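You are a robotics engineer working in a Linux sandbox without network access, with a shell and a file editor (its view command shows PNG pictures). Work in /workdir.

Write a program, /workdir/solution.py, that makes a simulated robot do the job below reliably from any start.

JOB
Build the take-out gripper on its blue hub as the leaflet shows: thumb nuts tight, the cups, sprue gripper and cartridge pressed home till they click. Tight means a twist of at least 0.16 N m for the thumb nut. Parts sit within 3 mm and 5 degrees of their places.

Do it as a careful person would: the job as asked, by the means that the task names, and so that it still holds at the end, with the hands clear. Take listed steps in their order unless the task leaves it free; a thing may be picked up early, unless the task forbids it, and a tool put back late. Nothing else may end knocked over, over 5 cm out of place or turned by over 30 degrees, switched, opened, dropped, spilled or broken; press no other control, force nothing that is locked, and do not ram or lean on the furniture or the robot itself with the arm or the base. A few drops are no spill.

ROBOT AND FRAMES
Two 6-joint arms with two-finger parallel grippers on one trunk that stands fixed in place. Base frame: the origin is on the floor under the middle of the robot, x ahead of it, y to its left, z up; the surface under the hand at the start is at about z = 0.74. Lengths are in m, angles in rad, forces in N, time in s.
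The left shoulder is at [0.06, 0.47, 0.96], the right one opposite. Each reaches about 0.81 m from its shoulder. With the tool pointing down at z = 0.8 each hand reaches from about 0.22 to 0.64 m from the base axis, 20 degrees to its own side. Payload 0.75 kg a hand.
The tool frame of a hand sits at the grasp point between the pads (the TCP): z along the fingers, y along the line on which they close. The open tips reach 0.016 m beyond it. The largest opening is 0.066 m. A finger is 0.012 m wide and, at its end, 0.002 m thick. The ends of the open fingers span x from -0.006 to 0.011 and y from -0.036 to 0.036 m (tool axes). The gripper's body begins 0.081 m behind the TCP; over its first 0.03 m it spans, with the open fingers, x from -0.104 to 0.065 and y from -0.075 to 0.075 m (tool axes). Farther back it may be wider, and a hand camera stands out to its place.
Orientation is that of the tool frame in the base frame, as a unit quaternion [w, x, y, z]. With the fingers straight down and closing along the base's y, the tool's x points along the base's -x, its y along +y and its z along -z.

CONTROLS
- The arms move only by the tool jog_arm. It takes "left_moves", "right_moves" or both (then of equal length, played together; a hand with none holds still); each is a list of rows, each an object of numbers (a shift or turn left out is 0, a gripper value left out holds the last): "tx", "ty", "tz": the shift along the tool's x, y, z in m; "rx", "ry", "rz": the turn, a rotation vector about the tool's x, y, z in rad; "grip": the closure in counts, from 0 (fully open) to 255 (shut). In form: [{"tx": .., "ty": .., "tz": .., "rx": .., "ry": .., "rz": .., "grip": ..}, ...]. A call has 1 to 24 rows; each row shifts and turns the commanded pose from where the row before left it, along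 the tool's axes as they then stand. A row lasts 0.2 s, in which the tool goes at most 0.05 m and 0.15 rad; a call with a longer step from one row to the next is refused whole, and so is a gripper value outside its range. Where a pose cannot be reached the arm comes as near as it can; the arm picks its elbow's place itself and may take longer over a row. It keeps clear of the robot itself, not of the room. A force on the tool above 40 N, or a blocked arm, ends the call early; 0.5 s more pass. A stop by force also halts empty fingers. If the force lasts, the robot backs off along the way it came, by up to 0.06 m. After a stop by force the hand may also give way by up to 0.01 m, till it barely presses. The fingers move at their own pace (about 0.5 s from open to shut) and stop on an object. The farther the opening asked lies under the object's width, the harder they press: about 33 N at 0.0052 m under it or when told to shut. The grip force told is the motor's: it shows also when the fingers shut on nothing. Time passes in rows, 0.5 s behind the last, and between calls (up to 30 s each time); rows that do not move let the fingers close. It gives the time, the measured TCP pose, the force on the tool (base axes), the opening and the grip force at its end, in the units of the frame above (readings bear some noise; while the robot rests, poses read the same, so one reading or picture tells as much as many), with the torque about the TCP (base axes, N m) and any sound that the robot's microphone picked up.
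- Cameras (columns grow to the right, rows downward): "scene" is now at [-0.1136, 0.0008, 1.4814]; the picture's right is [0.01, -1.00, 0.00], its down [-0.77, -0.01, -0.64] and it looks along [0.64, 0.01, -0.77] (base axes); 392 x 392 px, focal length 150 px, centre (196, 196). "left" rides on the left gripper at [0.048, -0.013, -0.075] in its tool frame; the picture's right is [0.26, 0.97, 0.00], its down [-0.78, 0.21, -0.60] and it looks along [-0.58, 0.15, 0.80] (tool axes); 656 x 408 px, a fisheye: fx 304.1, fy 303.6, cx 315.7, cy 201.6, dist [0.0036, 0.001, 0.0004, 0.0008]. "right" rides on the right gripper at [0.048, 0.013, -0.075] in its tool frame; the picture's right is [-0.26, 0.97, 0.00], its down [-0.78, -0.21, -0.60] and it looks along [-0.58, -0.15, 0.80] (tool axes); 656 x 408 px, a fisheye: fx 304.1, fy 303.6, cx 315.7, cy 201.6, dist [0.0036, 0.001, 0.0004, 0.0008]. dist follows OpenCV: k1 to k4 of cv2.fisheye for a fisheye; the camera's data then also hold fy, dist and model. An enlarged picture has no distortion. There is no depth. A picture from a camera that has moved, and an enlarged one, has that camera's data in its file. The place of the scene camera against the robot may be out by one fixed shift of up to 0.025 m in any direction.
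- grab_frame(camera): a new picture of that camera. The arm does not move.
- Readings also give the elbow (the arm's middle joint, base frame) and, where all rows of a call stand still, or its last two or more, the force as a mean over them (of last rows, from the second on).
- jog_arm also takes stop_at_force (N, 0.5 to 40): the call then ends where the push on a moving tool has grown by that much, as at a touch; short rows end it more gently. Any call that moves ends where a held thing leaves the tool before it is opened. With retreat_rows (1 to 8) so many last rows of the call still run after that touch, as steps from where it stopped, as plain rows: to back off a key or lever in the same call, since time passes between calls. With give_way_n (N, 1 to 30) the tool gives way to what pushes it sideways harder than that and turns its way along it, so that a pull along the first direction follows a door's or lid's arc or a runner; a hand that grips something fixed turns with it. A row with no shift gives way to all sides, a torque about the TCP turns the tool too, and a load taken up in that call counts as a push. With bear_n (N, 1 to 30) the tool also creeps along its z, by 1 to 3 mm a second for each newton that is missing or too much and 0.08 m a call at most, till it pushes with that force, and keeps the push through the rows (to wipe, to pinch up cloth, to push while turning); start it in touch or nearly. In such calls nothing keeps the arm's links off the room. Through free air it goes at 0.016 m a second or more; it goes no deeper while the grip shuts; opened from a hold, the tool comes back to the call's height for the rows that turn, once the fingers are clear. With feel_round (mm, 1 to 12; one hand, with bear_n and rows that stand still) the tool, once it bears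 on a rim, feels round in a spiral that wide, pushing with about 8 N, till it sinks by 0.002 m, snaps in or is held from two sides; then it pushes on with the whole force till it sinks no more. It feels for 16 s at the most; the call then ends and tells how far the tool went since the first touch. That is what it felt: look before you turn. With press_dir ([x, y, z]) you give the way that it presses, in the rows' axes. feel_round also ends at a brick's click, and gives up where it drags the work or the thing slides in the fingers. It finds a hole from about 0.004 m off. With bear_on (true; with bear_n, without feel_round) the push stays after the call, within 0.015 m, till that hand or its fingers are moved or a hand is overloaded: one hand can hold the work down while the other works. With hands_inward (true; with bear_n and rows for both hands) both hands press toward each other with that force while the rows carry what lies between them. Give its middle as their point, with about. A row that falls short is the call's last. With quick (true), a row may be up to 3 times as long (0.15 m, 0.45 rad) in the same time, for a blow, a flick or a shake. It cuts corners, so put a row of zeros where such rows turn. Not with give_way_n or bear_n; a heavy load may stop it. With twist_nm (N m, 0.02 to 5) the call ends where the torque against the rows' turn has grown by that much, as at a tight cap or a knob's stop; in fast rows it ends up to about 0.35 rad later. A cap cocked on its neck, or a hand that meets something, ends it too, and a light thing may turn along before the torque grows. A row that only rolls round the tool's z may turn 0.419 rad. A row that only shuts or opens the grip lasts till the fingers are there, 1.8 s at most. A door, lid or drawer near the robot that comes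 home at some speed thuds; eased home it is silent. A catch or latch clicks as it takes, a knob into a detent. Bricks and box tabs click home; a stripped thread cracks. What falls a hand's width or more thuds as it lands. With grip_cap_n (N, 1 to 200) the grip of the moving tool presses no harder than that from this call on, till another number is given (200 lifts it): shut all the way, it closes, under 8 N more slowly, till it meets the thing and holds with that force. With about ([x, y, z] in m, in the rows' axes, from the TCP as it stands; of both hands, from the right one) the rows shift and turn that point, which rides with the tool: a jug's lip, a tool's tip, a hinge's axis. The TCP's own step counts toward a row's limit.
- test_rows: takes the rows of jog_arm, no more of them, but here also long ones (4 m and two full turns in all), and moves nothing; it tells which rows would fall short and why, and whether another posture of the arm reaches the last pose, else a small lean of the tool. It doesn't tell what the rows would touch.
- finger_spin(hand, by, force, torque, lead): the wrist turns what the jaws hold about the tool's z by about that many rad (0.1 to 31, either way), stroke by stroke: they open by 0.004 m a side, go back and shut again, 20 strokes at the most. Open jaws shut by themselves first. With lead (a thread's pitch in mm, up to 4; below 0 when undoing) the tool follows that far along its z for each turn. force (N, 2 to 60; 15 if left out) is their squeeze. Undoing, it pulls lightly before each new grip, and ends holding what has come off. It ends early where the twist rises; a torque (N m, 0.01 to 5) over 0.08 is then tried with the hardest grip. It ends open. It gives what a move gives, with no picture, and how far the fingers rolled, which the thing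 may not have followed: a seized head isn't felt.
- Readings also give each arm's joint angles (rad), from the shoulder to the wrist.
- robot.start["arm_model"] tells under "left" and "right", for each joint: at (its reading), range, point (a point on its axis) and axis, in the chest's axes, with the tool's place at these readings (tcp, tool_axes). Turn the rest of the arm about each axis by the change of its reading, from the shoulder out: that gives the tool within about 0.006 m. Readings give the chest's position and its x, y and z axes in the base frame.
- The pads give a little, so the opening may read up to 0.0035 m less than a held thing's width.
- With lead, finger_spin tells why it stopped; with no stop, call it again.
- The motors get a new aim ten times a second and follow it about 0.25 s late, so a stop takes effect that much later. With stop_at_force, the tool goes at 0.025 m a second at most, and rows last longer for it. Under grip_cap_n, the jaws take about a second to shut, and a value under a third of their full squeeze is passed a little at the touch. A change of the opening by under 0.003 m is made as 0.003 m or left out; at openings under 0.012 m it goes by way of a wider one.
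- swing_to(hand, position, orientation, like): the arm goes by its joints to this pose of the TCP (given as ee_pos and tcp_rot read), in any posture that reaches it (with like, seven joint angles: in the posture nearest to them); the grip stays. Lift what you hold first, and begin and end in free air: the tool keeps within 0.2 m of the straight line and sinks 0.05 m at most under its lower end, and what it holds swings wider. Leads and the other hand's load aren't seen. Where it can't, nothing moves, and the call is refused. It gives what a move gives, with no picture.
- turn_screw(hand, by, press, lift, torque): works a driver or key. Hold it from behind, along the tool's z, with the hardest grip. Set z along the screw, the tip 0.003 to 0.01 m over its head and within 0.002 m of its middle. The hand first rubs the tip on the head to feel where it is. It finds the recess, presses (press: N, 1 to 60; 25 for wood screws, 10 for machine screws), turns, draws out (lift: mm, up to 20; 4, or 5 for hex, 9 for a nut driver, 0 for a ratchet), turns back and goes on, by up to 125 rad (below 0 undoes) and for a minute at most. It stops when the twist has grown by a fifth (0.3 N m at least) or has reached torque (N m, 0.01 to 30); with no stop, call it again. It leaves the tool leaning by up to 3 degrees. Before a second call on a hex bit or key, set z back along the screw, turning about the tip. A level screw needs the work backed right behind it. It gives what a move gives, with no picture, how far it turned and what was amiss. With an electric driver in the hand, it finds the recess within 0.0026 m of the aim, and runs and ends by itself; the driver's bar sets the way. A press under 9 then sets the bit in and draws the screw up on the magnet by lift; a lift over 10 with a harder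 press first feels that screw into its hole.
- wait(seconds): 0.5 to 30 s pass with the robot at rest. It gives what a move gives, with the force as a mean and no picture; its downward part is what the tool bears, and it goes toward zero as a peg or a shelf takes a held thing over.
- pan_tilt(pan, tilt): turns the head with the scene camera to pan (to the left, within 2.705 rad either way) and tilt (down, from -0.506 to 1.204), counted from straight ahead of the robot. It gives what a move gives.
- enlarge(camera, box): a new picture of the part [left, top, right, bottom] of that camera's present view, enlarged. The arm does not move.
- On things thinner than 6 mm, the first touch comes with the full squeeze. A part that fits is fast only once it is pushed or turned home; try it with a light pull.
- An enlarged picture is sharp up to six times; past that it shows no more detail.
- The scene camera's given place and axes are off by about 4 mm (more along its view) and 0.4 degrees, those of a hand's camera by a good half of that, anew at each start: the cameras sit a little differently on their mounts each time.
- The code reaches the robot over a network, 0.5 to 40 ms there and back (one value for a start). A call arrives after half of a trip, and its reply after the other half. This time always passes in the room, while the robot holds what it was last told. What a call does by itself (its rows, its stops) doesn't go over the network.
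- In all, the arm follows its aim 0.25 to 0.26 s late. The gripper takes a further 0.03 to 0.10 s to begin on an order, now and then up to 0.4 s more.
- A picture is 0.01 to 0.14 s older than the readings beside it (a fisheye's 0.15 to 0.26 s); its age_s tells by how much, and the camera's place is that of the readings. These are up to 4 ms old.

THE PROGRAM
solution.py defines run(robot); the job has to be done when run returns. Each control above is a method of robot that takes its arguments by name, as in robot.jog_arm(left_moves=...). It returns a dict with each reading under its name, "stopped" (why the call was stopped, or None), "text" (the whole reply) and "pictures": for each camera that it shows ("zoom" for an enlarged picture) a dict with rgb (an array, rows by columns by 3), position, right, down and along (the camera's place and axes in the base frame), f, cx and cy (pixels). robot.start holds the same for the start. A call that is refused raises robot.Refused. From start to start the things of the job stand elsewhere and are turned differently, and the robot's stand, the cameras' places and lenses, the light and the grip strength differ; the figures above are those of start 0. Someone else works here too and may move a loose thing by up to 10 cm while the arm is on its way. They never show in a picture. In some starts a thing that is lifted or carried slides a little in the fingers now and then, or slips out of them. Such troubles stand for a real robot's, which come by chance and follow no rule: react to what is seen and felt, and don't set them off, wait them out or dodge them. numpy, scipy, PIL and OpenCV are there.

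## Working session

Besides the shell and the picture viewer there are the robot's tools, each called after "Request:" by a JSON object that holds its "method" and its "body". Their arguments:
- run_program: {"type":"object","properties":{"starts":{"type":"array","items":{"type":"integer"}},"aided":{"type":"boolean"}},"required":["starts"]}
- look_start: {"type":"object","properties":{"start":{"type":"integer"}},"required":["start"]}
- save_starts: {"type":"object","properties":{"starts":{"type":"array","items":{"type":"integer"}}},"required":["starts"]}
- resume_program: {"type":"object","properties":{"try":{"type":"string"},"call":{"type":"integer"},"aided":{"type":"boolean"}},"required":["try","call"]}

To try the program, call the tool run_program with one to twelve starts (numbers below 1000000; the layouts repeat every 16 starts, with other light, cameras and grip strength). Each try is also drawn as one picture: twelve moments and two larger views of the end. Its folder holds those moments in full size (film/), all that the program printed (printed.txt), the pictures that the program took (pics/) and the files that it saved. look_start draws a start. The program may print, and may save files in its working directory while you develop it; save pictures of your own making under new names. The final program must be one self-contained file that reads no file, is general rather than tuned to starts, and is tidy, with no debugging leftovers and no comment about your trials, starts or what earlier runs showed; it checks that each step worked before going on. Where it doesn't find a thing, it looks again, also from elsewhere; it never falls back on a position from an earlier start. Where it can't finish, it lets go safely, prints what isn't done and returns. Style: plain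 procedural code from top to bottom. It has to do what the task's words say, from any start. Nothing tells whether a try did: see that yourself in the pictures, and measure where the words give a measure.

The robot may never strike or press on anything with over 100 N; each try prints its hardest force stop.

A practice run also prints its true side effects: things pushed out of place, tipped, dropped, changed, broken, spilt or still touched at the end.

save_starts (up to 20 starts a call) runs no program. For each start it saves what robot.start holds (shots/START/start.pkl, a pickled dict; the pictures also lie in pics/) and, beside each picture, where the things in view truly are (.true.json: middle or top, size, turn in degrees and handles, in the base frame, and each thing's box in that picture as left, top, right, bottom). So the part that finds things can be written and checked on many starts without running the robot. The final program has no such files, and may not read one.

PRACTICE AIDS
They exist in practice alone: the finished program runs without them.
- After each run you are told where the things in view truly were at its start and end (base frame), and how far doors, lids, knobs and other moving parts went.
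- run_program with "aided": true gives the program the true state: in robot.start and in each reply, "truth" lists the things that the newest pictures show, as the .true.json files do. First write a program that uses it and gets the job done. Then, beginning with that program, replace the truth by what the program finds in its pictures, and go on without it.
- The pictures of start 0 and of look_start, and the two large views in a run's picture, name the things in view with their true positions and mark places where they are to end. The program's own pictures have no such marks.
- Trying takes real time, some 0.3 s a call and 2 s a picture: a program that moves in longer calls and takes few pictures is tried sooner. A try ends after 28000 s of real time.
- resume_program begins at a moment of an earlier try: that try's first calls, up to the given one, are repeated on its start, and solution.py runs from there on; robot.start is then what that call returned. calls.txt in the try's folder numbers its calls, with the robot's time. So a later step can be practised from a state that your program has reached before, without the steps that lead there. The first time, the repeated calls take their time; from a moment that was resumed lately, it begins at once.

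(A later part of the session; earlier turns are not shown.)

```bash
cd /workdir && cat src/58_job*
```

```text
# ---------------------------------------------------------------- taking and putting down

def inspect(plan, things):
    """Look at the part from above and from close by; tells whether it still can be taken as planned."""
    arm, thing, hold, opening = plan["arm"], plan["thing"], plan["hold"], plan["width"] + TAKE_GAP
    thing["pose"] = plan["start"]
    set_jaws(arm, opening)
    planned = thing["pose"] @ hold
    back = np.clip((OVER_ALL - tips_of(planned)[2]) / -planned[2, 2], HOVER, 0.13)
    above = raised(arm, planned @ pose([0, 0, -back]), things)
    for _ in range(2):
        travel(arm, above, things)
        locate(arm, thing, things)
        T = thing["pose"] @ hold
        moved = np.linalg.norm(apply(T, FINGER_POINTS[1]) - apply(planned, FINGER_POINTS[1]), axis=1).max()
        if moved > 4 * MM and merit(arm, T, opening, standing(things, thing), 0) < POOR:
            return False
        above = within_reach(arm, shifted(T, UP * HOVER))
    return True


def take(arms, things, parts, seat):
    """Plan a carry for one of the parts, grip that part and lift it."""
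    for _ in range(3):
        plan = plan_part(arms, things, parts, seat)
        arm, thing, hold = plan["arm"], plan["thing"], plan["hold"]
        park(arms["left" if arm["hand"] == "right" else "right"], things)
        if inspect(plan, things):
            break
    else:
        raise Trouble("it is not clear how the %s lies" % thing["name"])
    T = thing["pose"] @ hold
    go(arm, shifted(T, UP * 0.015), T, speed=0.05)
    settle(arm, T, 1.2 * MM)
    set_jaws(arm, 0)
    log("closed", arm["width"], arm["squeeze"], (tool_pose(arm) - T)[:3, 3] * 1000, arm["force"])  # DBG
    thing["grip"] = inv(tool_pose(arm)) @ thing["pose"]
    thing["grip"][1, 3] -= apply(thing["grip"], tips_of(hold))[1]
    thing["entered"], thing["width"], arm["held"] = False, plan["width"], thing
    if not gripping(arm):
        forget(things, thing)
        raise Trouble("the fingers missed the %s" % thing["name"])
    lift = 0.02 if corners(standing([thing]))[:, 2].min() > 0.005 else 0.012
    go(arm, within_reach(arm, shifted(tool_pose(arm), UP * lift)), speed=0.04)
    log("lifted", arm["width"], arm["squeeze"], arm["force"])  # DBG
    check_grip(arm, things)
    return plan


def check_grip(arm, things):
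    if not gripping(arm):
        raise Trouble("the %s has left the fingers" % arm["held"]["name"])
    measure_grip(arm, things)


def withdraw(arm):
    """Stop pushing, open the fingers a little and rise."""
    swing(arm, arm["q"])
    set_jaws(arm, max(arm["width"], arm["held"]["width"] - 2 * MM if gripping(arm) else 0) + LEAVE_GAP + 2 * MM)
    arm["held"] = None
    above = within_reach(arm, shifted(tool_pose(arm), UP * HOVER))
    if move(arm, above, speed=0.06):
        go(arm, above, speed=0.06)


def put_down(arm, goal, things):
    thing = arm["held"]
    travel(arm, within_reach(arm, shifted(goal @ inv(thing["grip"]), UP * 0.015)), things)
    check_grip(arm, things)
    T = goal @ inv(thing["grip"])
    go(arm, shifted(T, UP * 0.008), shifted(T, UP * -0.003), speed=0.03, free=False)
    log("down", mmdeg(inv(goal) @ held_pose(arm)), arm["force"])  # DBG
    thing["pose"] = shifted(goal, (held_pose(arm) - goal)[:3, 3] * [1, 1, 0])
    withdraw(arm)


def set_aside(arms, arm, things):
    """Put what the hand holds down on a free spot of the table."""
    thing = arm["held"]
    spots = free_spots(arms, thing, nearest_rest(thing["name"], held_pose(arm)), things)
    spots = [T for spot in spots for T in turned(thing["name"], spot)[::9 if thing["name"] in ROUND else 1]]
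    value, goal = best_pose(arm, spots, inv(thing["grip"]), thing["width"] + LEAVE_GAP, standing(things, thing), HOVER)
    if value < POOR:
        raise Trouble("there is no free spot for the %s" % thing["name"])
    put_down(arm, goal, things)


def free_hands(arms, things):
    """After a trouble: set down what a hand still holds, and take the hands out of the way."""
    for arm in arms.values():
        for _ in range(2):
            try:
                if gripping(arm) and not arm["held"]["entered"]:
                    set_aside(arms, arm, things)
            except (Trouble, arm["robot"].Refused) as trouble:
                print("While setting it down: %s." % trouble)
        if arm["held"] is not None or arm["squeeze"] > 5:
            withdraw(arm)
        park(arm, things)


# ---------------------------------------------------------------- seating the parts

FIRM = 33                # N; more than any of the push fits takes
TIGHT = 0.2              # N m
HOME = 2.5 * MM          # a part that shows no higher than this over its place is down in it
NUT_WIDTH = 0.0236
# For entering a seat, in mm: how far above it a part begins to enter, how far its end lies under its origin, how deep
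# it has to go to be surely in, how far off the middle it still slides in, and the x and y of the first try.
ENTRY = {"cup rail": (31.7, 0, 3, 1, 0, 0), "thumb nut": (11.7, 0, 3, 1, 0, 0), "suction cup": (6.8, 0, 3, 1, 0, 0),
         "sprue gripper": (11.5, 11.5, 2.2, 0.5, 0.1, -0.4), "vacuum cartridge": (12, 12, 3, 0.7, 0.6, -0.6)}
# For pressing with the fingertips, in mm: their opening, and the height of the part's top.
TOPS = {"suction cup": (22, 25), "sprue gripper": (13, 56), "vacuum cartridge": (0, 38)}


def lean_on(arm, T, force):
    """Aim at T, pushing down with about that force on what is in the way."""
    q = reaching(arm, T, arm["q"])
    sinking = np.linalg.solve(forward(arm, q)[1], [0, 0, -1, 0, 0, 0])
    if send(arm, [q - lag(arm, q, np.sign(sinking) * (np.abs(sinking) > 0.4), -UP * force)], rests=2):
        raise Trouble("the %s hand could not push on" % arm["hand"])


def height_over(arm, goal):
    return held_pose(arm)[2, 3] - goal[2, 3]


def enter(plan, things):
    """Lower the held part till it has entered its seat; returns how far off the goal it found that.

    Where the part lands on the rim, the mouth is less likely to be; each try goes to the likeliest spot left."""
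    arm, thing, goal = plan["arm"], plan["thing"], plan["goal"]
    entry, tenon, inside, capture, x, y = np.array(ENTRY[thing["name"]]) * MM
    mouth = goal[:3, 3] + UP * (entry - tenon)
    spots = np.array([(i, j, 0) for i in range(-15, 16) for j in range(-15, 16)]) * 0.2 * MM
    catches = np.exp(-(np.linalg.norm(spots[:, None] - spots, axis=2) / capture) ** 4)
    odds = 1 / (1 + np.sum((spots - [x, y, 0]) ** 2, 1) / MM ** 2) ** 3
    travel(arm, within_reach(arm, shifted(goal @ inv(thing["grip"]), UP * (entry + 0.012))), things)
    check_grip(arm, things)
    for _ in range(20):
        spot = spots[np.argmax(catches @ odds)]
        glide(arm, reaching(arm, shifted(goal, spot + UP * (entry + 0.008)) @ inv(thing["grip"]), arm["q"]))
        check_grip(arm, things)
        end, depth = apply(thing["grip"], -UP * tenon), -1.0
        log("  hover", (apply(tool_pose(arm), end) - mouth) * 1000, mmdeg(inv(goal) @ held_pose(arm))[3:])  # DBG
        for beyond in (-4, 1, 4, 7, 10):
            sink(arm, end, mouth + spot, beyond * MM, depth < -1.5 * MM and beyond < 2)
            landed = apply(tool_pose(arm), end) - mouth
            stalled, depth = beyond > 2 and -landed[2] < min(depth + 0.3 * MM, inside / 2), -landed[2]
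            log("     sunk", landed * 1000, arm["force"])  # DBG
            if depth > inside or (stalled and depth > -1.5 * MM):
                break
        log("  tried", thing["name"], spot * 1000, "landed", landed * 1000, depth > inside)  # DBG
        if depth > inside and norm(landed[:2]) < 4 * MM and gripping(arm):
            return landed * [1, 1, 0]
        odds *= 1 - 0.7 * np.exp(-(np.linalg.norm(spots - landed * [1, 1, 0], axis=1) / capture) ** 4)
        sink(arm, end, mouth, -6 * MM, False)
    raise Trouble("the %s would not enter its seat" % thing["name"])


def lower_rail(arm, goal):
    """Slide the rail down its stud till it lies between the hub's ribs."""
    home = goal @ inv(arm["held"]["grip"])
    go(arm, shifted(home, UP * 0.008), speed=0.02, free=False)
    go(arm, shifted(home, UP * -0.003), speed=0.02, free=False)
    for turn in (0, 2, -2, 4, -4, 0):
        log("  rail", mmdeg(inv(goal) @ held_pose(arm)), arm["force"])  # DBG
        if height_over(arm, goal) < 1.5 * MM:
            return
        lean_on(arm, goal @ upright(UP * -0.002, turn * DEG) @ inv(arm["held"]["grip"]), 10)


def press(arm, home, forces):
    """Push straight down, harder and harder, till there is a click; home is the tool's pose with the part seated."""
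    for force in forces:
        if "snap" in arm["heard"] or arm["force"][2] > FIRM or tool_pose(arm)[2, 3] < home[2, 3] - 4 * MM:
            break
        lean_on(arm, home, force)
        log("     press", force, (tool_pose(arm) - home)[:3, 3] * 1000, arm["force"], arm["width"])  # DBG


def press_from_above(arm, part, things):
    """Press a part that stands in its seat home with the fingertips."""
    width, height = TOPS[part["name"]]
    seats = turned(part["name"], part["pose"])
    plan = plan_carry(arm, part, seats, seats, holds((0, 0, height + 2), width - LEAVE_GAP / MM, STEEP), things)
    if plan["merit"] < POOR:
        raise Trouble("there is no way to press the %s" % part["name"])
    home = shifted(plan["goal"] @ plan["hold"], UP * -3 * MM)
    set_jaws(arm, width * MM)
    travel(arm, within_reach(arm, shifted(home, UP * HOVER)), things)
    go(arm, shifted(home, UP * 0.015), home, speed=0.015, free=False)
    press(arm, home, range(8, 61, 4))
    go(arm, within_reach(arm, shifted(home, UP * HOVER)), speed=0.05)
    if "snap" not in arm["heard"]:
        raise Trouble("the %s did not click" % part["name"])


def height_in_seat(arm, part, things):
    """How far over its seat the hand's camera, from one side or another, sees the part."""
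    seat = part["pose"]
    for heading in np.array([30, 0, 60]) * DEG:
        travel(arm, raised(arm, hand_pose([*seat[:2, 3], 0.17], heading, 20 * DEG), things), things)
        view = look(arm, corners([(part["shape"], seat)]))
        others, fits = standing(things, part) + fingers(arm, tool_pose(arm)), []
        for rise in (0, 0.006, 0.012, 0.018):
            fits.append(refit(view, part["shape"], shifted(seat, UP * rise), others, 5 * MM, 3 * MM))
        T, share = max(fits, key=lambda found: found[1])
        debug(view, [(part["shape"], T)], others, "seat %s %.2f %s" % (part["name"], share, mmdeg(inv(seat) @ T)))  # DBG
        if share > 0.5 and norm((T - seat)[:2, 3]) < 3 * MM and abs(wrap(yaw_of(T) - yaw_of(seat))) < 4 * DEG:
            return T[2, 3] - seat[2, 3]
    forget(things, part)
    raise Trouble("the %s does not show in its seat" % part["name"])


def arc(arm, centre, first, last, tilt, rise=0.0, pace=7 * DEG, **options):
    """Turn the hand about the upright line through centre, rising by so much half way."""
    shares = np.linspace(0, 1, min(int(abs(last - first) / pace), 20) + 2)[1:]
    stops = [hand_pose(centre + UP * rise * np.sin(np.pi * s), first + s * (last - first), tilt) for s in shares]
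    return move(arm, *stops, speed=0.1, **options)


def tighten(arm, nut, things):
    """Run the nut down, stroke by stroke, till it stops several strokes in a row, each a harder one."""
    centre = nut["pose"][:3, 3] + UP * 0.011
    tilt, first, last = plan_strokes(arm, centre, NUT_WIDTH, standing(things, nut))
    log("strokes", tilt / DEG, first / DEG, last / DEG)  # DBG
    set_jaws(arm, NUT_WIDTH + LEAVE_GAP)
    start = hand_pose(centre, first, tilt)
    travel(arm, within_reach(arm, shifted(start, UP * 0.02)), things)
    go(arm, start, speed=0.05)
    stops, turns = 0, 0.0
    while turns < 10:
        settle(arm, start, 2.5 * MM)
        set_jaws(arm, 0)
        if arm["width"] < NUT_WIDTH - 5 * MM:
            raise Trouble("the fingers missed the thumb nut on its stud")
        stopped = arc(arm, centre - UP * MM, first, last, tilt, pace=(3 if stops else 7) * DEG,
                      free=False, rests=0, twist_nm=TIGHT + 0.04 * min(stops, 2))
        log("  stroke", stops, tips_of(tool_pose(arm)) * 1000, "h %.1f" % (heading_of(tool_pose(arm)) / DEG), arm["force"], arm["torque"], arm["width"], arm["squeeze"], "%.2f" % turns)  # DBG
        stops = stops + 1 if "torque" in str(stopped) or arm["torque"][2] > TIGHT + 0.05 else 0
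        turns += max(first - heading_of(tool_pose(arm)), 10 * DEG) / (2 * np.pi)
        set_jaws(arm, NUT_WIDTH + LEAVE_GAP)
        arc(arm, centre, heading_of(tool_pose(arm)), first, tilt, 0.007 if tilt > 5 * DEG else 0, rests=0)
        if stops >= np.interp(turns, (5, 6, 7, 8), (5, 4, 3, 1)):             # the thread is about six turns long
            go(arm, within_reach(arm, shifted(start, UP * HOVER)), speed=0.06)
            return
    raise Trouble("the thumb nut did not come tight")


def seat_part(plan, things):
    """Bring the held part into its seat, press it home if it is a push fit, and let go."""
    arm, part, goal = plan["arm"], plan["thing"], plan["goal"]
    part["pose"], arm["heard"] = goal, ""
    home = shifted(goal, enter(plan, things)) @ inv(part["grip"])
    if part["name"] in TOPS:
        press(arm, home, range(8, 21, 4))
        if "snap" not in arm["heard"] and height_over(arm, goal) > 3.2 * MM:
            raise Trouble("the %s does not go down in its seat" % part["name"])
    part["entered"] = True
    if part["name"] in TOPS:
        press(arm, home, range(24, 61, 4))
    elif part["name"] == "cup rail":
        lower_rail(arm, goal)
    withdraw(arm)


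def make_fast(arms, part, seat, things):
    """See that the part stands in its seat, tighten or press it if that is still to do, and see that it is home."""
    arm, name = arms["right"], part["name"]
    part["pose"], part["entered"] = min(turned(name, seat), key=lambda T: norm(T - part["pose"])), True
    height = height_in_seat(arm, part, things)
    if height > (HOME if name == "cup rail" else (ENTRY[name][0] - ENTRY[name][2]) * MM):
        part["pose"] = shifted(part["pose"], UP * height)
        take(arms, things, [part], seat)
        raise Trouble("the %s was stuck over its seat" % name)
    if name == "thumb nut" or (name in TOPS and "snap" not in arm["heard"]):
        (press_from_above if name in TOPS else tighten)(arm, part, things)
        height = height_in_seat(arm, part, things)
    if height > HOME:
        raise Trouble("the %s is not right down in its seat" % name)
    part["fitted"] = True


def fit_part(head, arms, things, name, seat):
    """Bring a part of that name to its seat and make it fast there, starting afresh after any trouble."""
    arms["right"]["heard"], let_downs = "", []
    for _ in range(16):
        parts = []
        try:
            survey(head, arms, things, name, let_downs)
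            parts = loose(things, name)
            for part in parts:
                if norm((part["pose"] - seat)[:2, 3]) < 4 * MM and not has_fallen(part):
                    return make_fast(arms, part, seat, things)
            plan = take(arms, things, parts, seat)
            if plan["to_seat"]:
                seat_part(plan, things)
                return make_fast(arms, plan["thing"], seat, things)
            put_down(plan["arm"], plan["goal"], things)
        except (Trouble, head["robot"].Refused) as trouble:
            print("Trying again: %s." % trouble)
            let_downs += [part["pose"] for part in parts if not any(part is thing for thing in things)]
            free_hands(arms, things)
    raise Trouble("the %s could not be fitted" % name)


# The leaflet's steps in their order, with each part's place on the hub.
STEPS = ([("cup rail", (x, 0, 0.066)) for x in (0.042, -0.042)]
         + [("thumb nut", (x, 0, 0.086)) for x in (0.042, -0.042)]
         + [("suction cup", (x, y, 0.1225)) for x in (0.042, -0.042) for y in (STEM, -STEM)]
         + [("sprue gripper", (0, 0, 0.066)), ("vacuum cartridge", (0.0909, 0, 0.066))])


def run(robot):
    arms = {hand: make_arm(robot, hand) for hand in ("left", "right")}
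    head, things, steps = {"robot": robot, "base": pose(UP * -TABLE)}, [], list(STEPS)
    try:
        get_ready(head, arms, things)
        while steps:
            checkpoint(len(STEPS) - len(steps), head, arms, things)  # DBG
            name, place = steps[0]
            fit_part(head, arms, things, name, pose(place))
            steps.pop(0)
    except (Trouble, robot.Refused) as trouble:
        print("Stopped: %s. Not done: %s." % (trouble, ", ".join(name for name, _ in steps)))
    try:
        free_hands(arms, things)
    except (Trouble, robot.Refused) as trouble:
        print("The hands are not clear: %s." % trouble)
    if not steps:
        print("The take-out gripper is built.")
```

```bash
cd /workdir && cat src/40_arm*
```

```text
# ---------------------------------------------------------------- the arms
# The world frame is the hub's. Each arm learns how its readings map into it from its own looks at the hub.

JOINTS = [0, 1, 3, 4, 5, 6]
GIVE = np.array([11.0, 2.8, 2.7, 10.0, 8.0, 100.0]) * 1e-3        # rad per N m
STICK = np.array([4.0, 1.0, 1.0, 2.5, 2.5, 6.0]) * 1e-3           # rad of friction without load
LOAD_STICK = np.array([0.0, 0.55, 0.65, 0.0, 0.0, 0.0])           # friction as a share of the load
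LINKS = [(1, 0.79, 1, 2, 0.68), (2, 0.32, 2, 4, 0.35), (3, 0.41, 2, 4, 0.84), (4, 0.77, 4, 6, 0.54)]
WRIST = 0.2
REACH = 0.595                                                     # from shoulder to wrist, with something to spare
STRETCH = 0.602
TABLE = 0.74
OPEN = 0.066
PINCH = pose([3 * MM, 0, 14 * MM])                                # between the fingertips, in the tool frame
MAP_SPREAD = np.array([0.03, 0.03, 0.02, 0.08, 0.008, 0.008, 0.04, 0.04, 0.04, 0.005, 0.005, 0.005])


class Trouble(Exception):
    """A step did not work."""


def quaternion_axes(q):
    return Rotation.from_quat([q[1], q[2], q[3], q[0]]).as_matrix()


def camera_pose(picture):
    axes = np.array([picture["right"], picture["down"], picture["along"]]).T
    return pose(picture["position"], Rotation.from_matrix(axes).as_matrix())


def make_arm(robot, hand):
    start, model = robot.start, robot.start["arm_model"][hand]
    chest = pose(start["chest position"], np.array(start["chest axes"]).T)
    axes = np.array(model["axis"])[JOINTS] @ chest[:3, :3].T
    tool = chest @ pose(model["tcp"], Rotation.from_matrix(np.array(model["tool_axes"]).T).as_matrix())
    arm = {"robot": robot, "hand": hand, "at": np.array(model["at"])[JOINTS], "range": np.array(model["range"])[JOINTS],
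           "points": apply(chest, np.array(model["point"])[JOINTS]), "axes": axes / np.linalg.norm(axes, axis=1)[:, None],
           "tool": tool, "lens": start["pictures"][hand], "mount": inv(tool) @ camera_pose(start["pictures"][hand]),
           "base": pose(UP * -TABLE), "map": np.zeros(12), "cast": np.zeros(3), "sightings": [],
           "way": np.zeros(6), "bias": np.zeros((2, 6)), "held": None, "heard": ""}
    note(arm, start)
    arm["aim"] = forward(arm, arm["q"])[0]
    return arm


def forward(arm, q):
    """The tool's pose as the readings give it, its Jacobian, and the torques of the arm's weight."""
    R, shift = np.eye(3), np.zeros(3)
    axes, points = np.empty((6, 3)), np.empty((7, 3))
    for j in range(6):
        axes[j], points[j] = R @ arm["axes"][j], R @ arm["points"][j] + shift
        R = R @ spin(arm["axes"][j] * (q[j] - arm["at"][j]))
        shift = points[j] - R @ arm["points"][j]
    T = pose(shift, R) @ arm["tool"]
    points[6] = T[:3, 3]
    weight = np.zeros(6)
    for last, mass, a, b, share in LINKS:
        lever = (points[a] + share * (points[b] - points[a]) - points[:last + 1])
        weight[:last + 1] += 9.81 * mass * (axes[:last + 1, 1] * lever[:, 0] - axes[:last + 1, 0] * lever[:, 1])
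    return T, np.r_[np.cross(axes, points[6] - points[:6]).T, axes.T], weight


def inverse(arm, T, q):
    """Joint angles near q that give the pose T, and how far they miss it."""
    q = np.array(q, float)
    for _ in range(25):
        now, J, _ = forward(arm, q)
        error = np.r_[T[:3, 3] - now[:3, 3], spin_vector(T[:3, :3] @ now[:3, :3].T)]
        if np.abs(error).max() < 2e-6:
            break
        step = np.linalg.solve(J.T @ J + 1e-6 * np.eye(6), J.T @ error)
        q += step * min(1, 0.3 / np.abs(step).max())
        q[[2, 4]] = np.maximum(q[[2, 4]], [0.25, 0.15])
    return q, np.abs(error).max()


def note(arm, reply):
    hand = arm["hand"]
    read = pose(reply[hand + "_ee_pos"], quaternion_axes(reply[hand + "_tcp_rot"]))
    q = np.array(reply[hand + "_joint angles"])[JOINTS]
    T, J, _ = forward(arm, q)
    weights = np.array([6.0, 6.0, 6.0, 1.0, 1.0, 1.0])
    error = weights * np.r_[read[:3, 3] - T[:3, 3], spin_vector(read[:3, :3] @ T[:3, :3].T)]
    J = weights[:, None] * J
    arm["q"] = q + np.linalg.solve(J.T @ J + np.eye(6), J.T @ error)
    arm["width"], arm["squeeze"] = reply[hand + "_gripper_width"], reply[hand + "_finger_force"]
    arm["force"] = np.array(reply.get(hand + "_mean force", reply[hand + "_force"]))
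    arm["torque"] = np.array(reply[hand + "_ft_torque"])
    arm["heard"] += " " + str(reply.get("heard", ""))


def mapping(arm, values):
    """The base in the world, the joints' true offsets, and the hand's twist on the wrist."""
    return upright(values[:3], values[3]) @ arm["base"], np.r_[0, values[4:9]], pose(axes=spin(values[9:]))


def tool_pose(arm, q=None):
    """Where the tool truly is, in the world."""
    base, offsets, twist = mapping(arm, arm["map"])
    return base @ forward(arm, (arm["q"] if q is None else q) + offsets)[0] @ twist


def shoulder(arm):
    return apply(mapping(arm, arm["map"])[0], arm["points"][1])


def play(arm, q):
    """How near the joints come to their ends."""
    return min((q - arm["range"][:, 0]).min(), (arm["range"][:, 1] - q).min())


def joints_for(arm, T, q=None):
    """The joint readings, near q, at which the tool truly is at T; None if it can't get there."""
    base, offsets, twist = mapping(arm, arm["map"])
    to_wrist = T[:3, 3] - WRIST * T[:3, 2] - shoulder(arm)
    if norm(to_wrist) > STRETCH + 0.001:
        return None
    if q is None:
        bearing = np.arctan2(to_wrist[1], to_wrist[0])
        side = np.sign(arm["axes"][0, 2])
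        q = np.array([side * (bearing - yaw_of(base)), 0.5, 1.3, 0, 1.2, side * wrap(bearing - heading_of(T))])
    q, miss = inverse(arm, inv(base) @ T @ inv(twist), q + offsets)
    q = q - offsets
    return q if miss < 1e-4 and play(arm, q) > 0.01 else None


def within_reach(arm, T, reach=REACH, most=40 * DEG):
    """T, leant toward the shoulder about the fingertips as far as it takes to reach it."""
    tips, home = (T @ PINCH)[:3, 3], shoulder(arm)
    axis = np.cross(UP, home - tips)
    lean = pose(tips, spin(axis / norm(axis) * most / 40)) @ pose(-tips)
    for _ in range(40):
        if norm(T[:3, 3] - WRIST * T[:3, 2] - home) < reach:
            break
        T = lean @ T
    return T


def learn(arm, seen, covariance):
    """Take in a look at the hub that showed the tool at the pose seen."""
    covariance = covariance + np.diag([0.4 * MM] * 3 + [0.1 * DEG] * 3) ** 2
    arm["sightings"].append((arm["q"].copy(), seen, np.linalg.cholesky(np.linalg.inv(covariance)).T))

    def misfit(values):
        base, offsets, twist = mapping(arm, values)
        errors = [scale @ pose_step(inv(T) @ base @ forward(arm, q + offsets)[0] @ twist) for q, T, scale in arm["sightings"]]
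        return np.concatenate(errors + [values / MAP_SPREAD])

    for _ in range(3):
        error = misfit(arm["map"])
        J = np.array([(misfit(arm["map"] + step) - error) / 1e-6 for step in 1e-6 * np.eye(12)]).T
        arm["map"] = arm["map"] - np.linalg.lstsq(J, error, rcond=None)[0]


def lag(arm, q, way, force=(0, 0, 0)):
    """How far each joint rests from its aim after a move in the given way, with the tool pushing by force."""
    _, J, weight = forward(arm, q)
    load = GIVE * (weight - J[:3].T @ np.asarray(force, float))
    bias = np.where(way == 0, arm["bias"].mean(0), arm["bias"][(way > 0).astype(int), np.arange(6)])
    return load - way * (STICK + LOAD_STICK * np.abs(load)) + bias


def counts(width):
    return int(round(np.clip(255 * (1 - width / OPEN), 0, 255)))


def between(A, B, stride, turn):
    """Poses on the straight way from A to B, without A."""
    shift, rotation = B[:3, 3] - A[:3, 3], spin_vector(A[:3, :3].T @ B[:3, :3])
    count = int(max(norm(shift) / stride, norm(rotation) / turn)) + 1
    return [pose(A[:3, 3] + shift * k / count, A[:3, :3] @ spin(rotation * k / count)) for k in range(1, count + 1)]


def swing(arm, q, push=0.0):
    """Go by the joints: unlike a jog, this sets the commanded pose exactly. Returns why it was stopped, or None.

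    A joint that need not turn is aimed at the middle of its friction, so that it stays where it is."""
    arm["way"] = np.sign(q - arm["q"]) * (np.abs(q - arm["q"]) > 3e-4)
    aim = forward(arm, q - lag(arm, q, arm["way"], -UP * push))[0]
    x, y, z, w = Rotation.from_matrix(aim[:3, :3]).as_quat().tolist()
    try:
        reply = arm["robot"].swing_to(hand=arm["hand"], position=aim[:3, 3].tolist(), orientation=[w, x, y, z],
                                      like=np.insert(q, 2, 0.0).tolist())
    except arm["robot"].Refused:
        return None                                               # nothing moved, and the old aim still holds
    arm["aim"] = aim
    note(arm, reply)
    note(arm, arm["robot"].wait(seconds=0.5))                     # the arm comes to rest only after the call
    return reply["stopped"]


def glide(arm, q):
    """A short swing in free air; the next one allows for a share of what the joints fell short or overshot."""
    before = arm["q"]  # DBG
    stopped = swing(arm, q)
    log("       glide", (q - before) * 1000, "->", (arm["q"] - q) * 1000, "bias", arm["bias"][(arm["way"] > 0).astype(int), np.arange(6)] * 1000)  # DBG
    miss = np.clip(arm["q"] - q, -0.008, 0.008) * np.abs(arm["way"])
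    index = (arm["way"] > 0).astype(int), np.arange(6)
    arm["bias"][index] = np.clip(arm["bias"][index] + 0.2 * miss, -0.012, 0.012)
    return stopped


def send(arm, aims, rests=1, **options):
    """Take the commanded pose through the aims (joint angles). Returns why it was stopped, or None."""
    rows = []
    for aim in aims:
        for T in between(arm["aim"], forward(arm, aim)[0], 0.048, 0.145):
            step = np.round(pose_step(inv(arm["aim"]) @ T), 4)
            arm["aim"] = arm["aim"] @ step_pose(step)
            rows.append(dict(zip(("tx", "ty", "tz", "rx", "ry", "rz"), step.tolist())))
    rows += [{"tz": 0.0}] * rests
    for first in range(0, len(rows), 24):
        reply = arm["robot"].jog_arm(**{arm["hand"] + "_moves": rows[first:first + 24]}, **options)
        note(arm, reply)
        if reply["stopped"]:
            arm["aim"] = forward(arm, arm["q"])[0]
            swing(arm, arm["q"])
            return reply["stopped"]
    return None


def reaching(arm, T, q):
    q = joints_for(arm, within_reach(arm, T, STRETCH, 5 * DEG), q)
    if q is None:
        raise Trouble("the %s hand cannot reach its next pose" % arm["hand"])
    return q


def move(arm, *stops, speed=0.12, free=True, **options):
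    """Take the tool straight through the stops, the joints' sag and friction allowed for."""
    q, last, way, aims = arm["q"], tool_pose(arm), np.zeros(6), []
    for stop in stops:
        for T in between(last, stop, speed * 0.2, 0.13):
            after = reaching(arm, T, q)
            way = np.where(np.abs(after - q) > 5e-4, np.sign(after - q), way)
            q = after
            aims.append(q - lag(arm, q, way))
        last = stop
    stopped = send(arm, aims, **options)
    return glide(arm, q) if free and not stopped else stopped


def settle(arm, T, within):
    """Correct the tool's pose in free air till the fingertips are within that distance of where T has them."""
    for _ in range(8):
        if norm(((tool_pose(arm) - T) @ PINCH)[:3, 3]) < within:
            break
        glide(arm, reaching(arm, T, arm["q"]))


def sink(arm, point, target, beyond, steer):
    """Turn the upper arm to bring a point of the tool so far under the target; each millimetre is about a newton.

    To steer, the shoulder swings and the wrist nods as well. The elbow, which is the least exact, is left alone."""
    here, joints = apply(tool_pose(arm), point), np.eye(6)[[0, 1, 4]]
    J = np.array([apply(tool_pose(arm, arm["q"] + 1e-3 * joint), point) - here for joint in joints]).T / 1e-3
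    turns = np.linalg.solve(J, target - UP * beyond - here)
    turns[::2] *= steer & (np.abs(turns) * np.linalg.norm(J, axis=0) > 0.3 * MM)[::2]
    if swing(arm, arm["q"] + turns @ joints, 2.5 * (beyond > 0)):
        raise Trouble("the %s hand was stopped at the seat" % arm["hand"])


def set_jaws(arm, width, **options):
    rows = [{"grip": counts(width)}] + [{"tz": 0.0}] * 2
    note(arm, arm["robot"].jog_arm(**{arm["hand"] + "_moves": rows}, **options))


def heading_of(tool):
    return np.arctan2(-tool[0, 1], tool[1, 1])


def hand_pose(place, heading, tilt):
    """The tool with its fingertips at place, leaning by tilt so that it points toward heading, jaws level."""
    axes = spin(UP * heading) @ spin([0, -tilt, 0]) @ np.diag([-1.0, 1.0, -1.0])
    return pose(place, axes) @ inv(PINCH)


def hand_points(width):
    return np.concatenate([PALM_POINTS] + [FINGER_POINTS[side] + [0, side * width / 2, 0] for side in (-1, 1)])


# ---------------------------------------------------------------- the hand cameras

def fingers(arm, tool):
    return [(FINGERS[side], tool @ pose([0, side * arm["width"] / 2, 0])) for side in (-1, 1)]


def corners(things):
    return np.concatenate([apply(T, solid["corners"]) for shape, T in things for solid in shape])


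def fisheye_pixels(arm, camera, points):
    local = apply(inv(camera), points)
    radius = np.maximum(np.hypot(local[:, 0], local[:, 1]), 1e-9)
    lens = arm["lens"]
    return [lens["cx"], lens["cy"]] + lens["f"] * (np.arctan2(radius, local[:, 2]) / radius)[:, None] * local[:, :2]


def close_up(arm, points, margin):
    """An enlarged picture from the hand's camera that takes in the points."""
    pixels = fisheye_pixels(arm, tool_pose(arm) @ arm["mount"], points)
    height, width = arm["lens"]["rgb"].shape[:2]
    low = np.clip(pixels.min(0) - margin, [width / 2 - 220, 0], [width / 2 + 110, height - 110])
    high = np.clip(pixels.max(0) + margin, low + 110, [width / 2 + 220, height])
    return arm["robot"].enlarge(camera=arm["hand"], box=[int(v) for v in (*low, *high)])["pictures"]["zoom"]


def look(arm, points, margin=25):
    return make_view(close_up(arm, points, margin), tool_pose(arm) @ arm["mount"], arm["cast"])


def calibrate_camera(arm):
    """Find how the camera truly sits on the hand, from where it sees the open fingers over the bench."""
    tool = tool_pose(arm)
    picture = close_up(arm, apply(tool, [(x, y, z) for x, z in ((0.008, 0.016), (-0.012, -0.012)) for y in (-0.036, 0.036)]), 25)
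    arm["cast"] = colour_cast(picture)
    view = make_view(picture, tool @ arm["mount"], arm["cast"])
    spread = [2.5 * MM] * 3 + [0.15 * DEG] * 3
    seen, share, _ = fit(view, fingers(arm, np.eye(4)), tool, spread, reach=7 * MM)
    seen, share, _ = fit(view, fingers(arm, np.eye(4)), seen, spread)
    debug(view, fingers(arm, seen), [], "fingers %.2f %s cast %s" % (share, mmdeg(inv(tool) @ seen), arm["cast"]))  # DBG
    if share > 0.7:
        arm["mount"] = inv(seen) @ view["T"]
    return share > 0.7


def sight_hub(arm, others):
    """Learn from a look at the hub where the hand truly is."""
    tool = tool_pose(arm)
    view = look(arm, corners([(HUB, np.eye(4))]))
    others, fits = fingers(arm, tool) + others, []
    for turn, rise, wide in [(0, 0, 0.008)] + [(turn, rise, 0.05) for rise in (0, 12, -12) for turn in (0, 3, -3, 6, -6)]:
        hub = upright(UP * rise * MM, turn * DEG)
        for reach in (wide, 0.008, 0):
            hub, share, covariance = fit(view, [(HUB, np.eye(4))], hub, [0.01] * 3 + [0.04] * 3, others, reach)
        fits.append((share, hub, covariance))
        if share > 0.85:
            break
    share, hub, covariance = max(fits, key=lambda found: found[0])
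    seen = inv(hub) @ tool
    debug(view, [(HUB, hub)], others, "hub %.2f %s" % (share, mmdeg(inv(tool) @ seen)))  # DBG
    R, (x, y, z) = seen[:3, :3].T, seen[:3, 3]
    carry = np.block([[R, R @ np.array([[0, z, -y], [-z, 0, x], [y, -x, 0]])], [np.zeros((3, 3)), R]])
    if share > 0.6:
        learn(arm, seen, carry @ covariance @ carry.T)
```

```bash
cd /workdir && cat src/52_survey* && cat src/55_plan*
```

```text
# ---------------------------------------------------------------- finding the things

# For each thing: how many there are, and the ways in which it is laid out for the job.
KINDS = {"leaflet": (1, all_round(np.eye(4), 2, 40, -20)),
         "peg board": (1, all_round(np.eye(4), 4, 90)),
         "parts block": (1, all_round(np.eye(4), 4, 180, -90)),
         "cup rail": (2, all_round(np.eye(4), 4, 180, -90)),
         "thumb nut": (2, [np.eye(4)]),
         "suction cup": (4, [pose(UP * 0.010)]),
         "sprue gripper": (1, all_round(pose(UP * 0.018), 10, 180, -90)),
         "vacuum cartridge": (1, [pose(UP * 0.018)])}
PARKING = (0.28, 0.40, 1.0)
LOOKOUTS = [("left", (0.30, 0.10, 1.0)), ("right", (0.30, 0.15, 1.0)), ("left", (0.45, 0.20, 0.98)), ("right", (0.45, 0.25, 0.98))]
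# Where each hand looks at the hub from: the fingertips' place, heading and tilt.
HUB_LOOKS = {"left": [((-0.07, 0.08, 0.15), -45, 10), ((-0.14, 0.04, 0.15), -25, 25),
                      ((0.0, 0.10, 0.16), -85, 35), ((-0.14, 0.10, 0.13), -35, 30)],
             "right": [((-0.05, -0.05, 0.16), 45, 10), ((-0.12, -0.01, 0.14), 0, 10), ((-0.042, 0, 0.13), 90, 5),
                       ((0.042, 0, 0.13), 90, 30), ((0.042, 0, 0.125), 40, 24), ((0.06, 0.03, 0.135), 30, 35),
                       ((0.0, 0, 0.13), 0, 20), ((-0.04, -0.04, 0.14), 45, 5)]}


def bench_view(head, arms, things, lookout):
    """A view of the bench, from the head or from a hand at a lookout, and what of the hands is in its way."""
    for arm in arms.values():
        park(arm, things)
    if lookout is None:
        picture = bench_picture(head["robot"])
        hands = [piece for arm in arms.values() for piece in fingers(arm, tool_pose(arm)) + [(PALM, tool_pose(arm))]]
        return make_view(picture, head["base"] @ camera_pose(picture), colour_cast(picture)), hands
    arm = arms[lookout[0]]
    set_jaws(arm, OPEN)
    travel(arm, within_reach(arm, beside(arm, *lookout[1])), things)
    return look(arm, tips_of(tool_pose(arm))[None], 500), fingers(arm, tool_pose(arm))


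def bench_places(head):
    return grid(apply(head["base"], BENCH) * [1, 1, 0], 3 * MM)


def find_hub(head, arms):
    """Make the hub's frame the world's."""
    for lookout in [None, None] + LOOKOUTS:
        view, hands = bench_view(head, arms, [], lookout)
        for guess in candidates(view, HUB, all_round(np.eye(4), 3, 90, -45), bench_places(head), 2):
            spread = [0.01, 0.01, 0.012, 0.4 * DEG, 0.4 * DEG, 3 * DEG]
            hub, share, _ = fit(view, [(HUB, np.eye(4))], guess, spread, hands, 6 * MM)
            debug(view, [(HUB, hub)], hands, "find hub %.2f %s" % (share, mmdeg(hub)))  # DBG
            if share > 0.7:
                head["base"] = inv(hub) @ head["base"]
                for arm in arms.values():
                    arm["base"] = inv(upright(hub[:3, 3] * [1, 1, 0], yaw_of(hub))) @ arm["base"]
                return make_thing("hub", np.eye(4))
    raise Trouble("the hub was not found")


def supported(view, shape, T, things):
    """The poses along the line of sight, from T on the table on, at which the shape would lie on a flat top."""
    middle = corners([(shape, T)]).mean(0)
    sight = view["T"][:3, 3] - middle
    shifts = [sight / sight[2] * height for height in (0, 0.010, 0.019, 0.066, 0.086)]
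    return [shifted(T, shift) for shift in shifts if abs(top_under(middle + shift, things) - shift[2]) < 0.003] or [T]


def is_new(view, name, T, things):
    """Whether a find stands apart from the known things, and is not one of them seen over again."""
    twins = standing([thing for thing in things if thing["name"] == name])
    if twins and np.isfinite(trace(view["T"][:3, 3], rays(view, project(view, apply(T, POINTS[name]))), twins)[0]).mean() > 0.6:
        return False
    return clearance(apply(T, [solid["middle"] for solid in SHAPES[name] if solid["low"][2] >= 0]), standing(things)) > 0


def match(view, shape, guess, others, may_lean):
    """How well, from 0 to 1, the shape fits a view from afar near the guess, and its pose there."""
    T, share = refit(view, shape, guess, others, 4 * MM, 0.01 * MM, 8 * DEG * may_lean)
    sight = view["T"][:3, 3] - T[:3, 3]
    T = shifted(T, sight / sight[2] * (bottom(shape, guess) - bottom(shape, T)))
    return (share + likeness(view, shape, T, others)) / 2, T


def rate(view, name, guesses, things, hands, may_lean):
    """The matches for those of the guesses that are new things."""
    shape, others = SHAPES[name], standing(things) + hands
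    rated = [match(view, shape, T, others, may_lean) for T in guesses if likeness(view, shape, T, others) > 0.35]
    return [(score, T) for score, T in rated if is_new(view, name, T, things)]


def discount(rated, let_downs):
    """A match counts less for each earlier find at its place that came to nothing."""
    return [(score - 0.07 * sum(norm((T - other)[:3, 3]) < 0.015 for other in let_downs), T) for score, T in rated]


def spot(view, places, things, hands, wanted, let_downs):
    """Add to the things those that are missing from them and show in the view; a wanted part may have fallen."""
    for name, (count, rests) in KINDS.items():
        shape, missing = SHAPES[name], count - sum(thing["name"] == name for thing in things)
        guesses = candidates(view, shape, rests, places, 6 + 3 * missing) if missing else []
        rated = discount(rate(view, name, guesses, things, hands, False), let_downs)
        for rest in RESTS[name] + LEANS[name] if name == wanted and sum(score > 0.88 for score, _ in rated) < missing else []:
            guesses = candidates(view, shape, any_way_round(name, rest, 12), places, 4 + count)
            guesses = [T for guess in guesses for T in supported(view, shape, guess, things)]
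            fallen = discount(rate(view, name, guesses, things, hands, lean_of(rest) > 0), let_downs)
            rated += [(score - 0.04, T) for score, T in fallen]
        for score, T in sorted(rated, key=lambda pair: -pair[0]):
            if missing and score > (0.66 if name == wanted else 0.75) and is_new(view, name, T, things):
                log("  found", name, "%.2f" % score, mmdeg(T))  # DBG
                things.append(make_thing(name, T, view["T"][:3, 3] - T[:3, 3]))
                missing -= 1


def survey(head, arms, things, wanted, let_downs=()):
    """Bring the things up to date, and look from elsewhere too till a loose part of the wanted name is among them."""
    for lookout in [None] + LOOKOUTS:
        view, hands = bench_view(head, arms, things, lookout)
        for thing in [thing for thing in things if lookout is None and not thing["entered"]]:
            score, thing["pose"] = match(view, thing["shape"], thing["pose"], standing(things, thing) + hands, has_fallen(thing))
            if score < (0.7 if has_fallen(thing) else 0.8):
                log("  lost", thing["name"], "%.2f" % score, mmdeg(thing["pose"]))  # DBG
                forget(things, thing)
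        spot(view, bench_places(head), things, hands, wanted, let_downs)
        debug(view, standing(things), hands, "survey %d" % len(things))  # DBG
        if loose(things, wanted):
            return
    raise Trouble("no loose %s was found" % wanted)


def get_ready(head, arms, things):
    """Find the hub and the parts, and let each hand learn where it truly is."""
    for arm in arms.values():
        swing(arm, joints_for(arm, beside(arm, *PARKING), arm["q"]))
    head["robot"].pan_tilt(pan=0.0, tilt=0.85)
    things += [find_hub(head, arms), make_thing("deck", arms["right"]["base"])]
    survey(head, arms, things, "cup rail")
    for hand, arm in arms.items():
        set_jaws(arm, OPEN)
        for x, y in ((0.28, 0.30), (0.32, 0.22), (0.26, 0.14), (0.36, 0.30)):
            travel(arm, beside(arm, x, y, TABLE + 0.2), things)
            if calibrate_camera(arm):
                break
        else:
            raise Trouble("the %s camera does not make out its fingers" % hand)
        for place, heading, tilt in HUB_LOOKS[hand]:
            go(arm, within_reach(arm, hand_pose(place, heading * DEG, tilt * DEG)), speed=0.2)
            sight_hub(arm, standing(things, things[0]))
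        log(hand, "map", arm["map"] * 1000)  # DBG
        if len(arm["sightings"]) < len(HUB_LOOKS[hand]) / 2:
            raise Trouble("the %s camera does not make out the hub" % hand)
        park(arm, things)


# ---------------------------------------------------------------- choosing how to hold a part

def holds(point, width, tilts, headings=(0,), deeper=0):
    """Poses of the tool on a part with a point of it between the fingertips, and its width there; in mm and degrees."""
    return [(hand_pose(np.array(point) * MM, heading * DEG, tilt * DEG) @ pose(UP * deeper * MM), width * MM)
            for tilt in tilts for heading in headings]


def either_way(least, most):
    return [side * tilt for tilt in range(least, most + 1, 6) for side in (1, -1)]


STEEP = range(0, 56, 3)
HOLDS = {"cup rail": holds((0, 0, 12.5), 20, STEEP, [90]),
         "thumb nut": holds((0, 0, 9.5), 23.6, STEEP),
         "suction cup": holds((0, 0, 17), 30, STEEP),
         "sprue gripper": holds((0, 0, 46), 20, STEEP),
         "vacuum cartridge": holds((0, 0, 32), 16, STEEP)}
# A rail can also be shifted by a stem, or by its bar while it lies on its side.
RAIL_HOLDS = holds((0, STEM / MM, 50), 15, STEEP, range(-180, 180, 10)) + [
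    (inv(RESTS["cup rail"][1]) @ hold, width) for hold, width in holds((10, 0, 11), 20, either_way(0, 54), [90, -90])]
RIGHTING_HOLDS = {"cup rail": holds((0, STEM / MM, 53.4), 15, either_way(36, 108), deeper=3),
                  "thumb nut": holds((0, 0, 10), 23.6, either_way(18, 150), deeper=3),
                  "suction cup": holds((0, 0, 24), 30, either_way(30, 108), deeper=4)
                  + holds((0, 0, 5), 16, either_way(96, 150), deeper=3),
                  "sprue gripper": holds((0, 0, 24), 31.5, either_way(36, 108), deeper=2)
                  + holds((0, 0, 24), 18.7, either_way(36, 108), [90], deeper=2),
                  "vacuum cartridge": holds((0, 0, 26), 16, either_way(36, 108), deeper=3)}
# Where a part may be set down, from midway between the shoulders; both hands reach the first twelve.
SPOTS = ([(x, y, 0) for x in (0.25, 0.29, 0.33, 0.21) for y in (-0.05, 0, 0.04)]
         + [(x, y, 0) for y in (0.09, 0.15, 0.21) for x in (0.22, 0.26, 0.30)])
TAKE_GAP = 0.012
LEAVE_GAP = 0.006
HOVER = 0.025
ROOMY = 8 * MM
POOR = -6 * MM


def slant_cost(T):
    """What the hand's slant counts against a pose; it has to point down, with the jaws about level."""
    return 4 * MM * (np.pi - lean_of(T)) if T[2, 2] < -0.49 and abs(T[2, 1]) < 0.45 else 1.0


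def merit(arm, T, width, obstacles, rise, spare=0.0):
    """How good a pose is to work in: its clearance, less something for slant and twist.

    It is -1 if the pose is out of reach, or within a spare angle of that."""
    to_wrist = T[:3, 3] + UP * rise - WRIST * T[:3, 2] - shoulder(arm)
    aside = abs(wrap(heading_of(T) - np.arctan2(to_wrist[1], to_wrist[0])))
    near = norm(to_wrist) < REACH - 0.1 * spare and aside < 95 * DEG - spare and lean_of(T) > 119 * DEG + spare
    q = joints_for(arm, T) if near and slant_cost(T) < 1 else None
    if q is None or q[4] < 0.4 + spare or play(arm, q) < 0.08 + spare:
        return -1.0
    points = apply(T, hand_points(width))
    clear = min(points[:, 2].min() + 4 * MM, clearance(np.r_[points, points + UP * rise], obstacles, ROOMY))
    return clear - slant_cost(T) - (abs(q[3]) + 0.5 * aside + 10 * max(0, 0.6 - q[4])) * MM


def best_pose(arm, poses, hold, width, obstacles, rise, spare=0.0):
    merits = [merit(arm, T @ hold, width, obstacles, rise, spare) for T in poses]
    return max(merits + [-1.0]), poses[int(np.argmax(merits))] if poses else None


def together(first, second):
    return 0.7 * min(first, second) + 0.3 * max(first, second) if min(first, second) > POOR else -1.0


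def plan_carry(arm, thing, starts, goals, ways, things, rise=HOVER, spare=0.0):
    """The best of the ways to hold the thing at one of the starts, and at one of the goals or rise above it."""
    obstacles, best = standing(things, thing), {"merit": -1.0}
    for hold, width in ways if starts and goals else []:
        at_best = ROOMY - min(slant_cost(T @ hold) for T in starts)
        if together(at_best, ROOMY - min(slant_cost(T @ hold) for T in goals)) <= best["merit"]:
            continue
        leaving, goal = best_pose(arm, goals, hold, width + LEAVE_GAP, obstacles, rise)
        if together(at_best, leaving) <= best["merit"]:
            continue
        taking, start = best_pose(arm, starts, hold, width + TAKE_GAP, obstacles, HOVER, spare)
        if together(taking, leaving) > best["merit"]:
            best = {"merit": together(taking, leaving), "arm": arm, "thing": thing, "start": start, "goal": goal,
                    "hold": hold, "width": width}
    return best


def free_spots(arms, thing, rest, things):
    """Poses of the thing, resting like that, on bare table; the first few free places for each of its turns."""
    middle = (shoulder(arms["left"]) + shoulder(arms["right"])) / 2 * [1, 1, 0]
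    points, others, spots = POINTS[thing["name"]], standing(things, thing), []
    for turn in all_round(rest, 20):
        poses = (shifted(turn, middle + place) for place in SPOTS)
        spots += itertools.islice((T for T in poses if clearance(apply(T, points), others, 0.02) >= 0.02), 6)
    return spots


def carries(arms, hands, thing, goals, ways, rise, things):
    """The carries, each with its worth, that bring the thing to one of the goals or to a spot on the way there."""
    name, starts = thing["name"], turned(thing["name"], thing["pose"])
    rest, fallen = nearest_rest(name, thing["pose"]), has_fallen(thing)
    direct = max((plan_carry(arms[hand], thing, starts, goals, ways, things, rise) for hand in hands),
                 key=lambda plan: plan["merit"])
    enough = direct["merit"] + (3 if name in ("cup rail", "thumb nut") and not fallen else 9) * MM
    options = [(enough, dict(direct, to_seat=not fallen))]
    spots = free_spots(arms, thing, rest, things) if enough < ROOMY else []
    sectors = 6 if fallen else 1                                  # a fallen part can't be righted in every turn
    for hand, sector in itertools.product(hands, range(sectors)):
        some = [T for T in spots if int(yaw_of(T @ inv(rest)) * sectors / 2 / np.pi % sectors) == sector
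                and norm((T - thing["pose"])[:3, 3]) > 0.015]
        second = plan_carry(arms[hand], thing, some, goals, ways, things, rise, 4 * DEG)
        for arm in arms.values() if second["merit"] > enough else []:
            more = (HOLDS[name] if fallen else []) + (RAIL_HOLDS if name == "cup rail" else [])
            first = plan_carry(arm, thing, starts, turned(name, second["start"]), ways + more, things)
            options.append((together(first["merit"], second["merit"]), dict(first, to_seat=False)))
    return options


def plan_part(arms, things, parts, seat):
    """The next carry for one of the parts: to the seat, onto its feet, or to a better spot of the table."""
    options = []
    for thing in parts:
        name = thing["name"]
        if has_fallen(thing):
            better = RESTS[name][1 if nearest_rest(name, thing["pose"])[2, 2] < -0.5 else 0]
            goals = free_spots(arms, thing, better, things)
            options += carries(arms, ["right", "left"], thing, goals, RIGHTING_HOLDS[name], HOVER, things)
        else:
            options += carries(arms, ["right"], thing, turned(name, seat), HOLDS[name], ENTRY[name][0] * MM + 0.010, things)
    plan = max(options, key=lambda option: option[0])[1]
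    log("plan", name, [(round(float(v) * 1000, 1), p["to_seat"]) for v, p in options if v > -0.5], sh(plan))  # DBG
    if plan["merit"] < POOR:
        forget(things, *parts)
        raise Trouble("there is no way to take a %s" % name)
    return plan


def plan_strokes(arm, place, width, obstacles):
    """The tilt and the two headings between which the hand can turn a nut at that place the farthest."""
    best, headings = (-1.0, 0.0, 0.0, 0.0), np.arange(-50, 136, 5) * DEG
    for tilt in np.arange(0, 31, 1.5) * DEG:
        merits = np.array([merit(arm, hand_pose(place, heading, tilt), width, obstacles, 0) for heading in headings])
        for first in range(len(headings)):
            for last in range(first + 3, min(first + 19, len(headings))):
                value = (last - first) * 0.25 * MM + min(merits[first:last + 1].min() + 4 * MM * tilt, 3 * MM) * 1.5
                best = max(best, (value - 4 * MM * tilt, tilt, headings[last], headings[first]))
    return best[1:]
```

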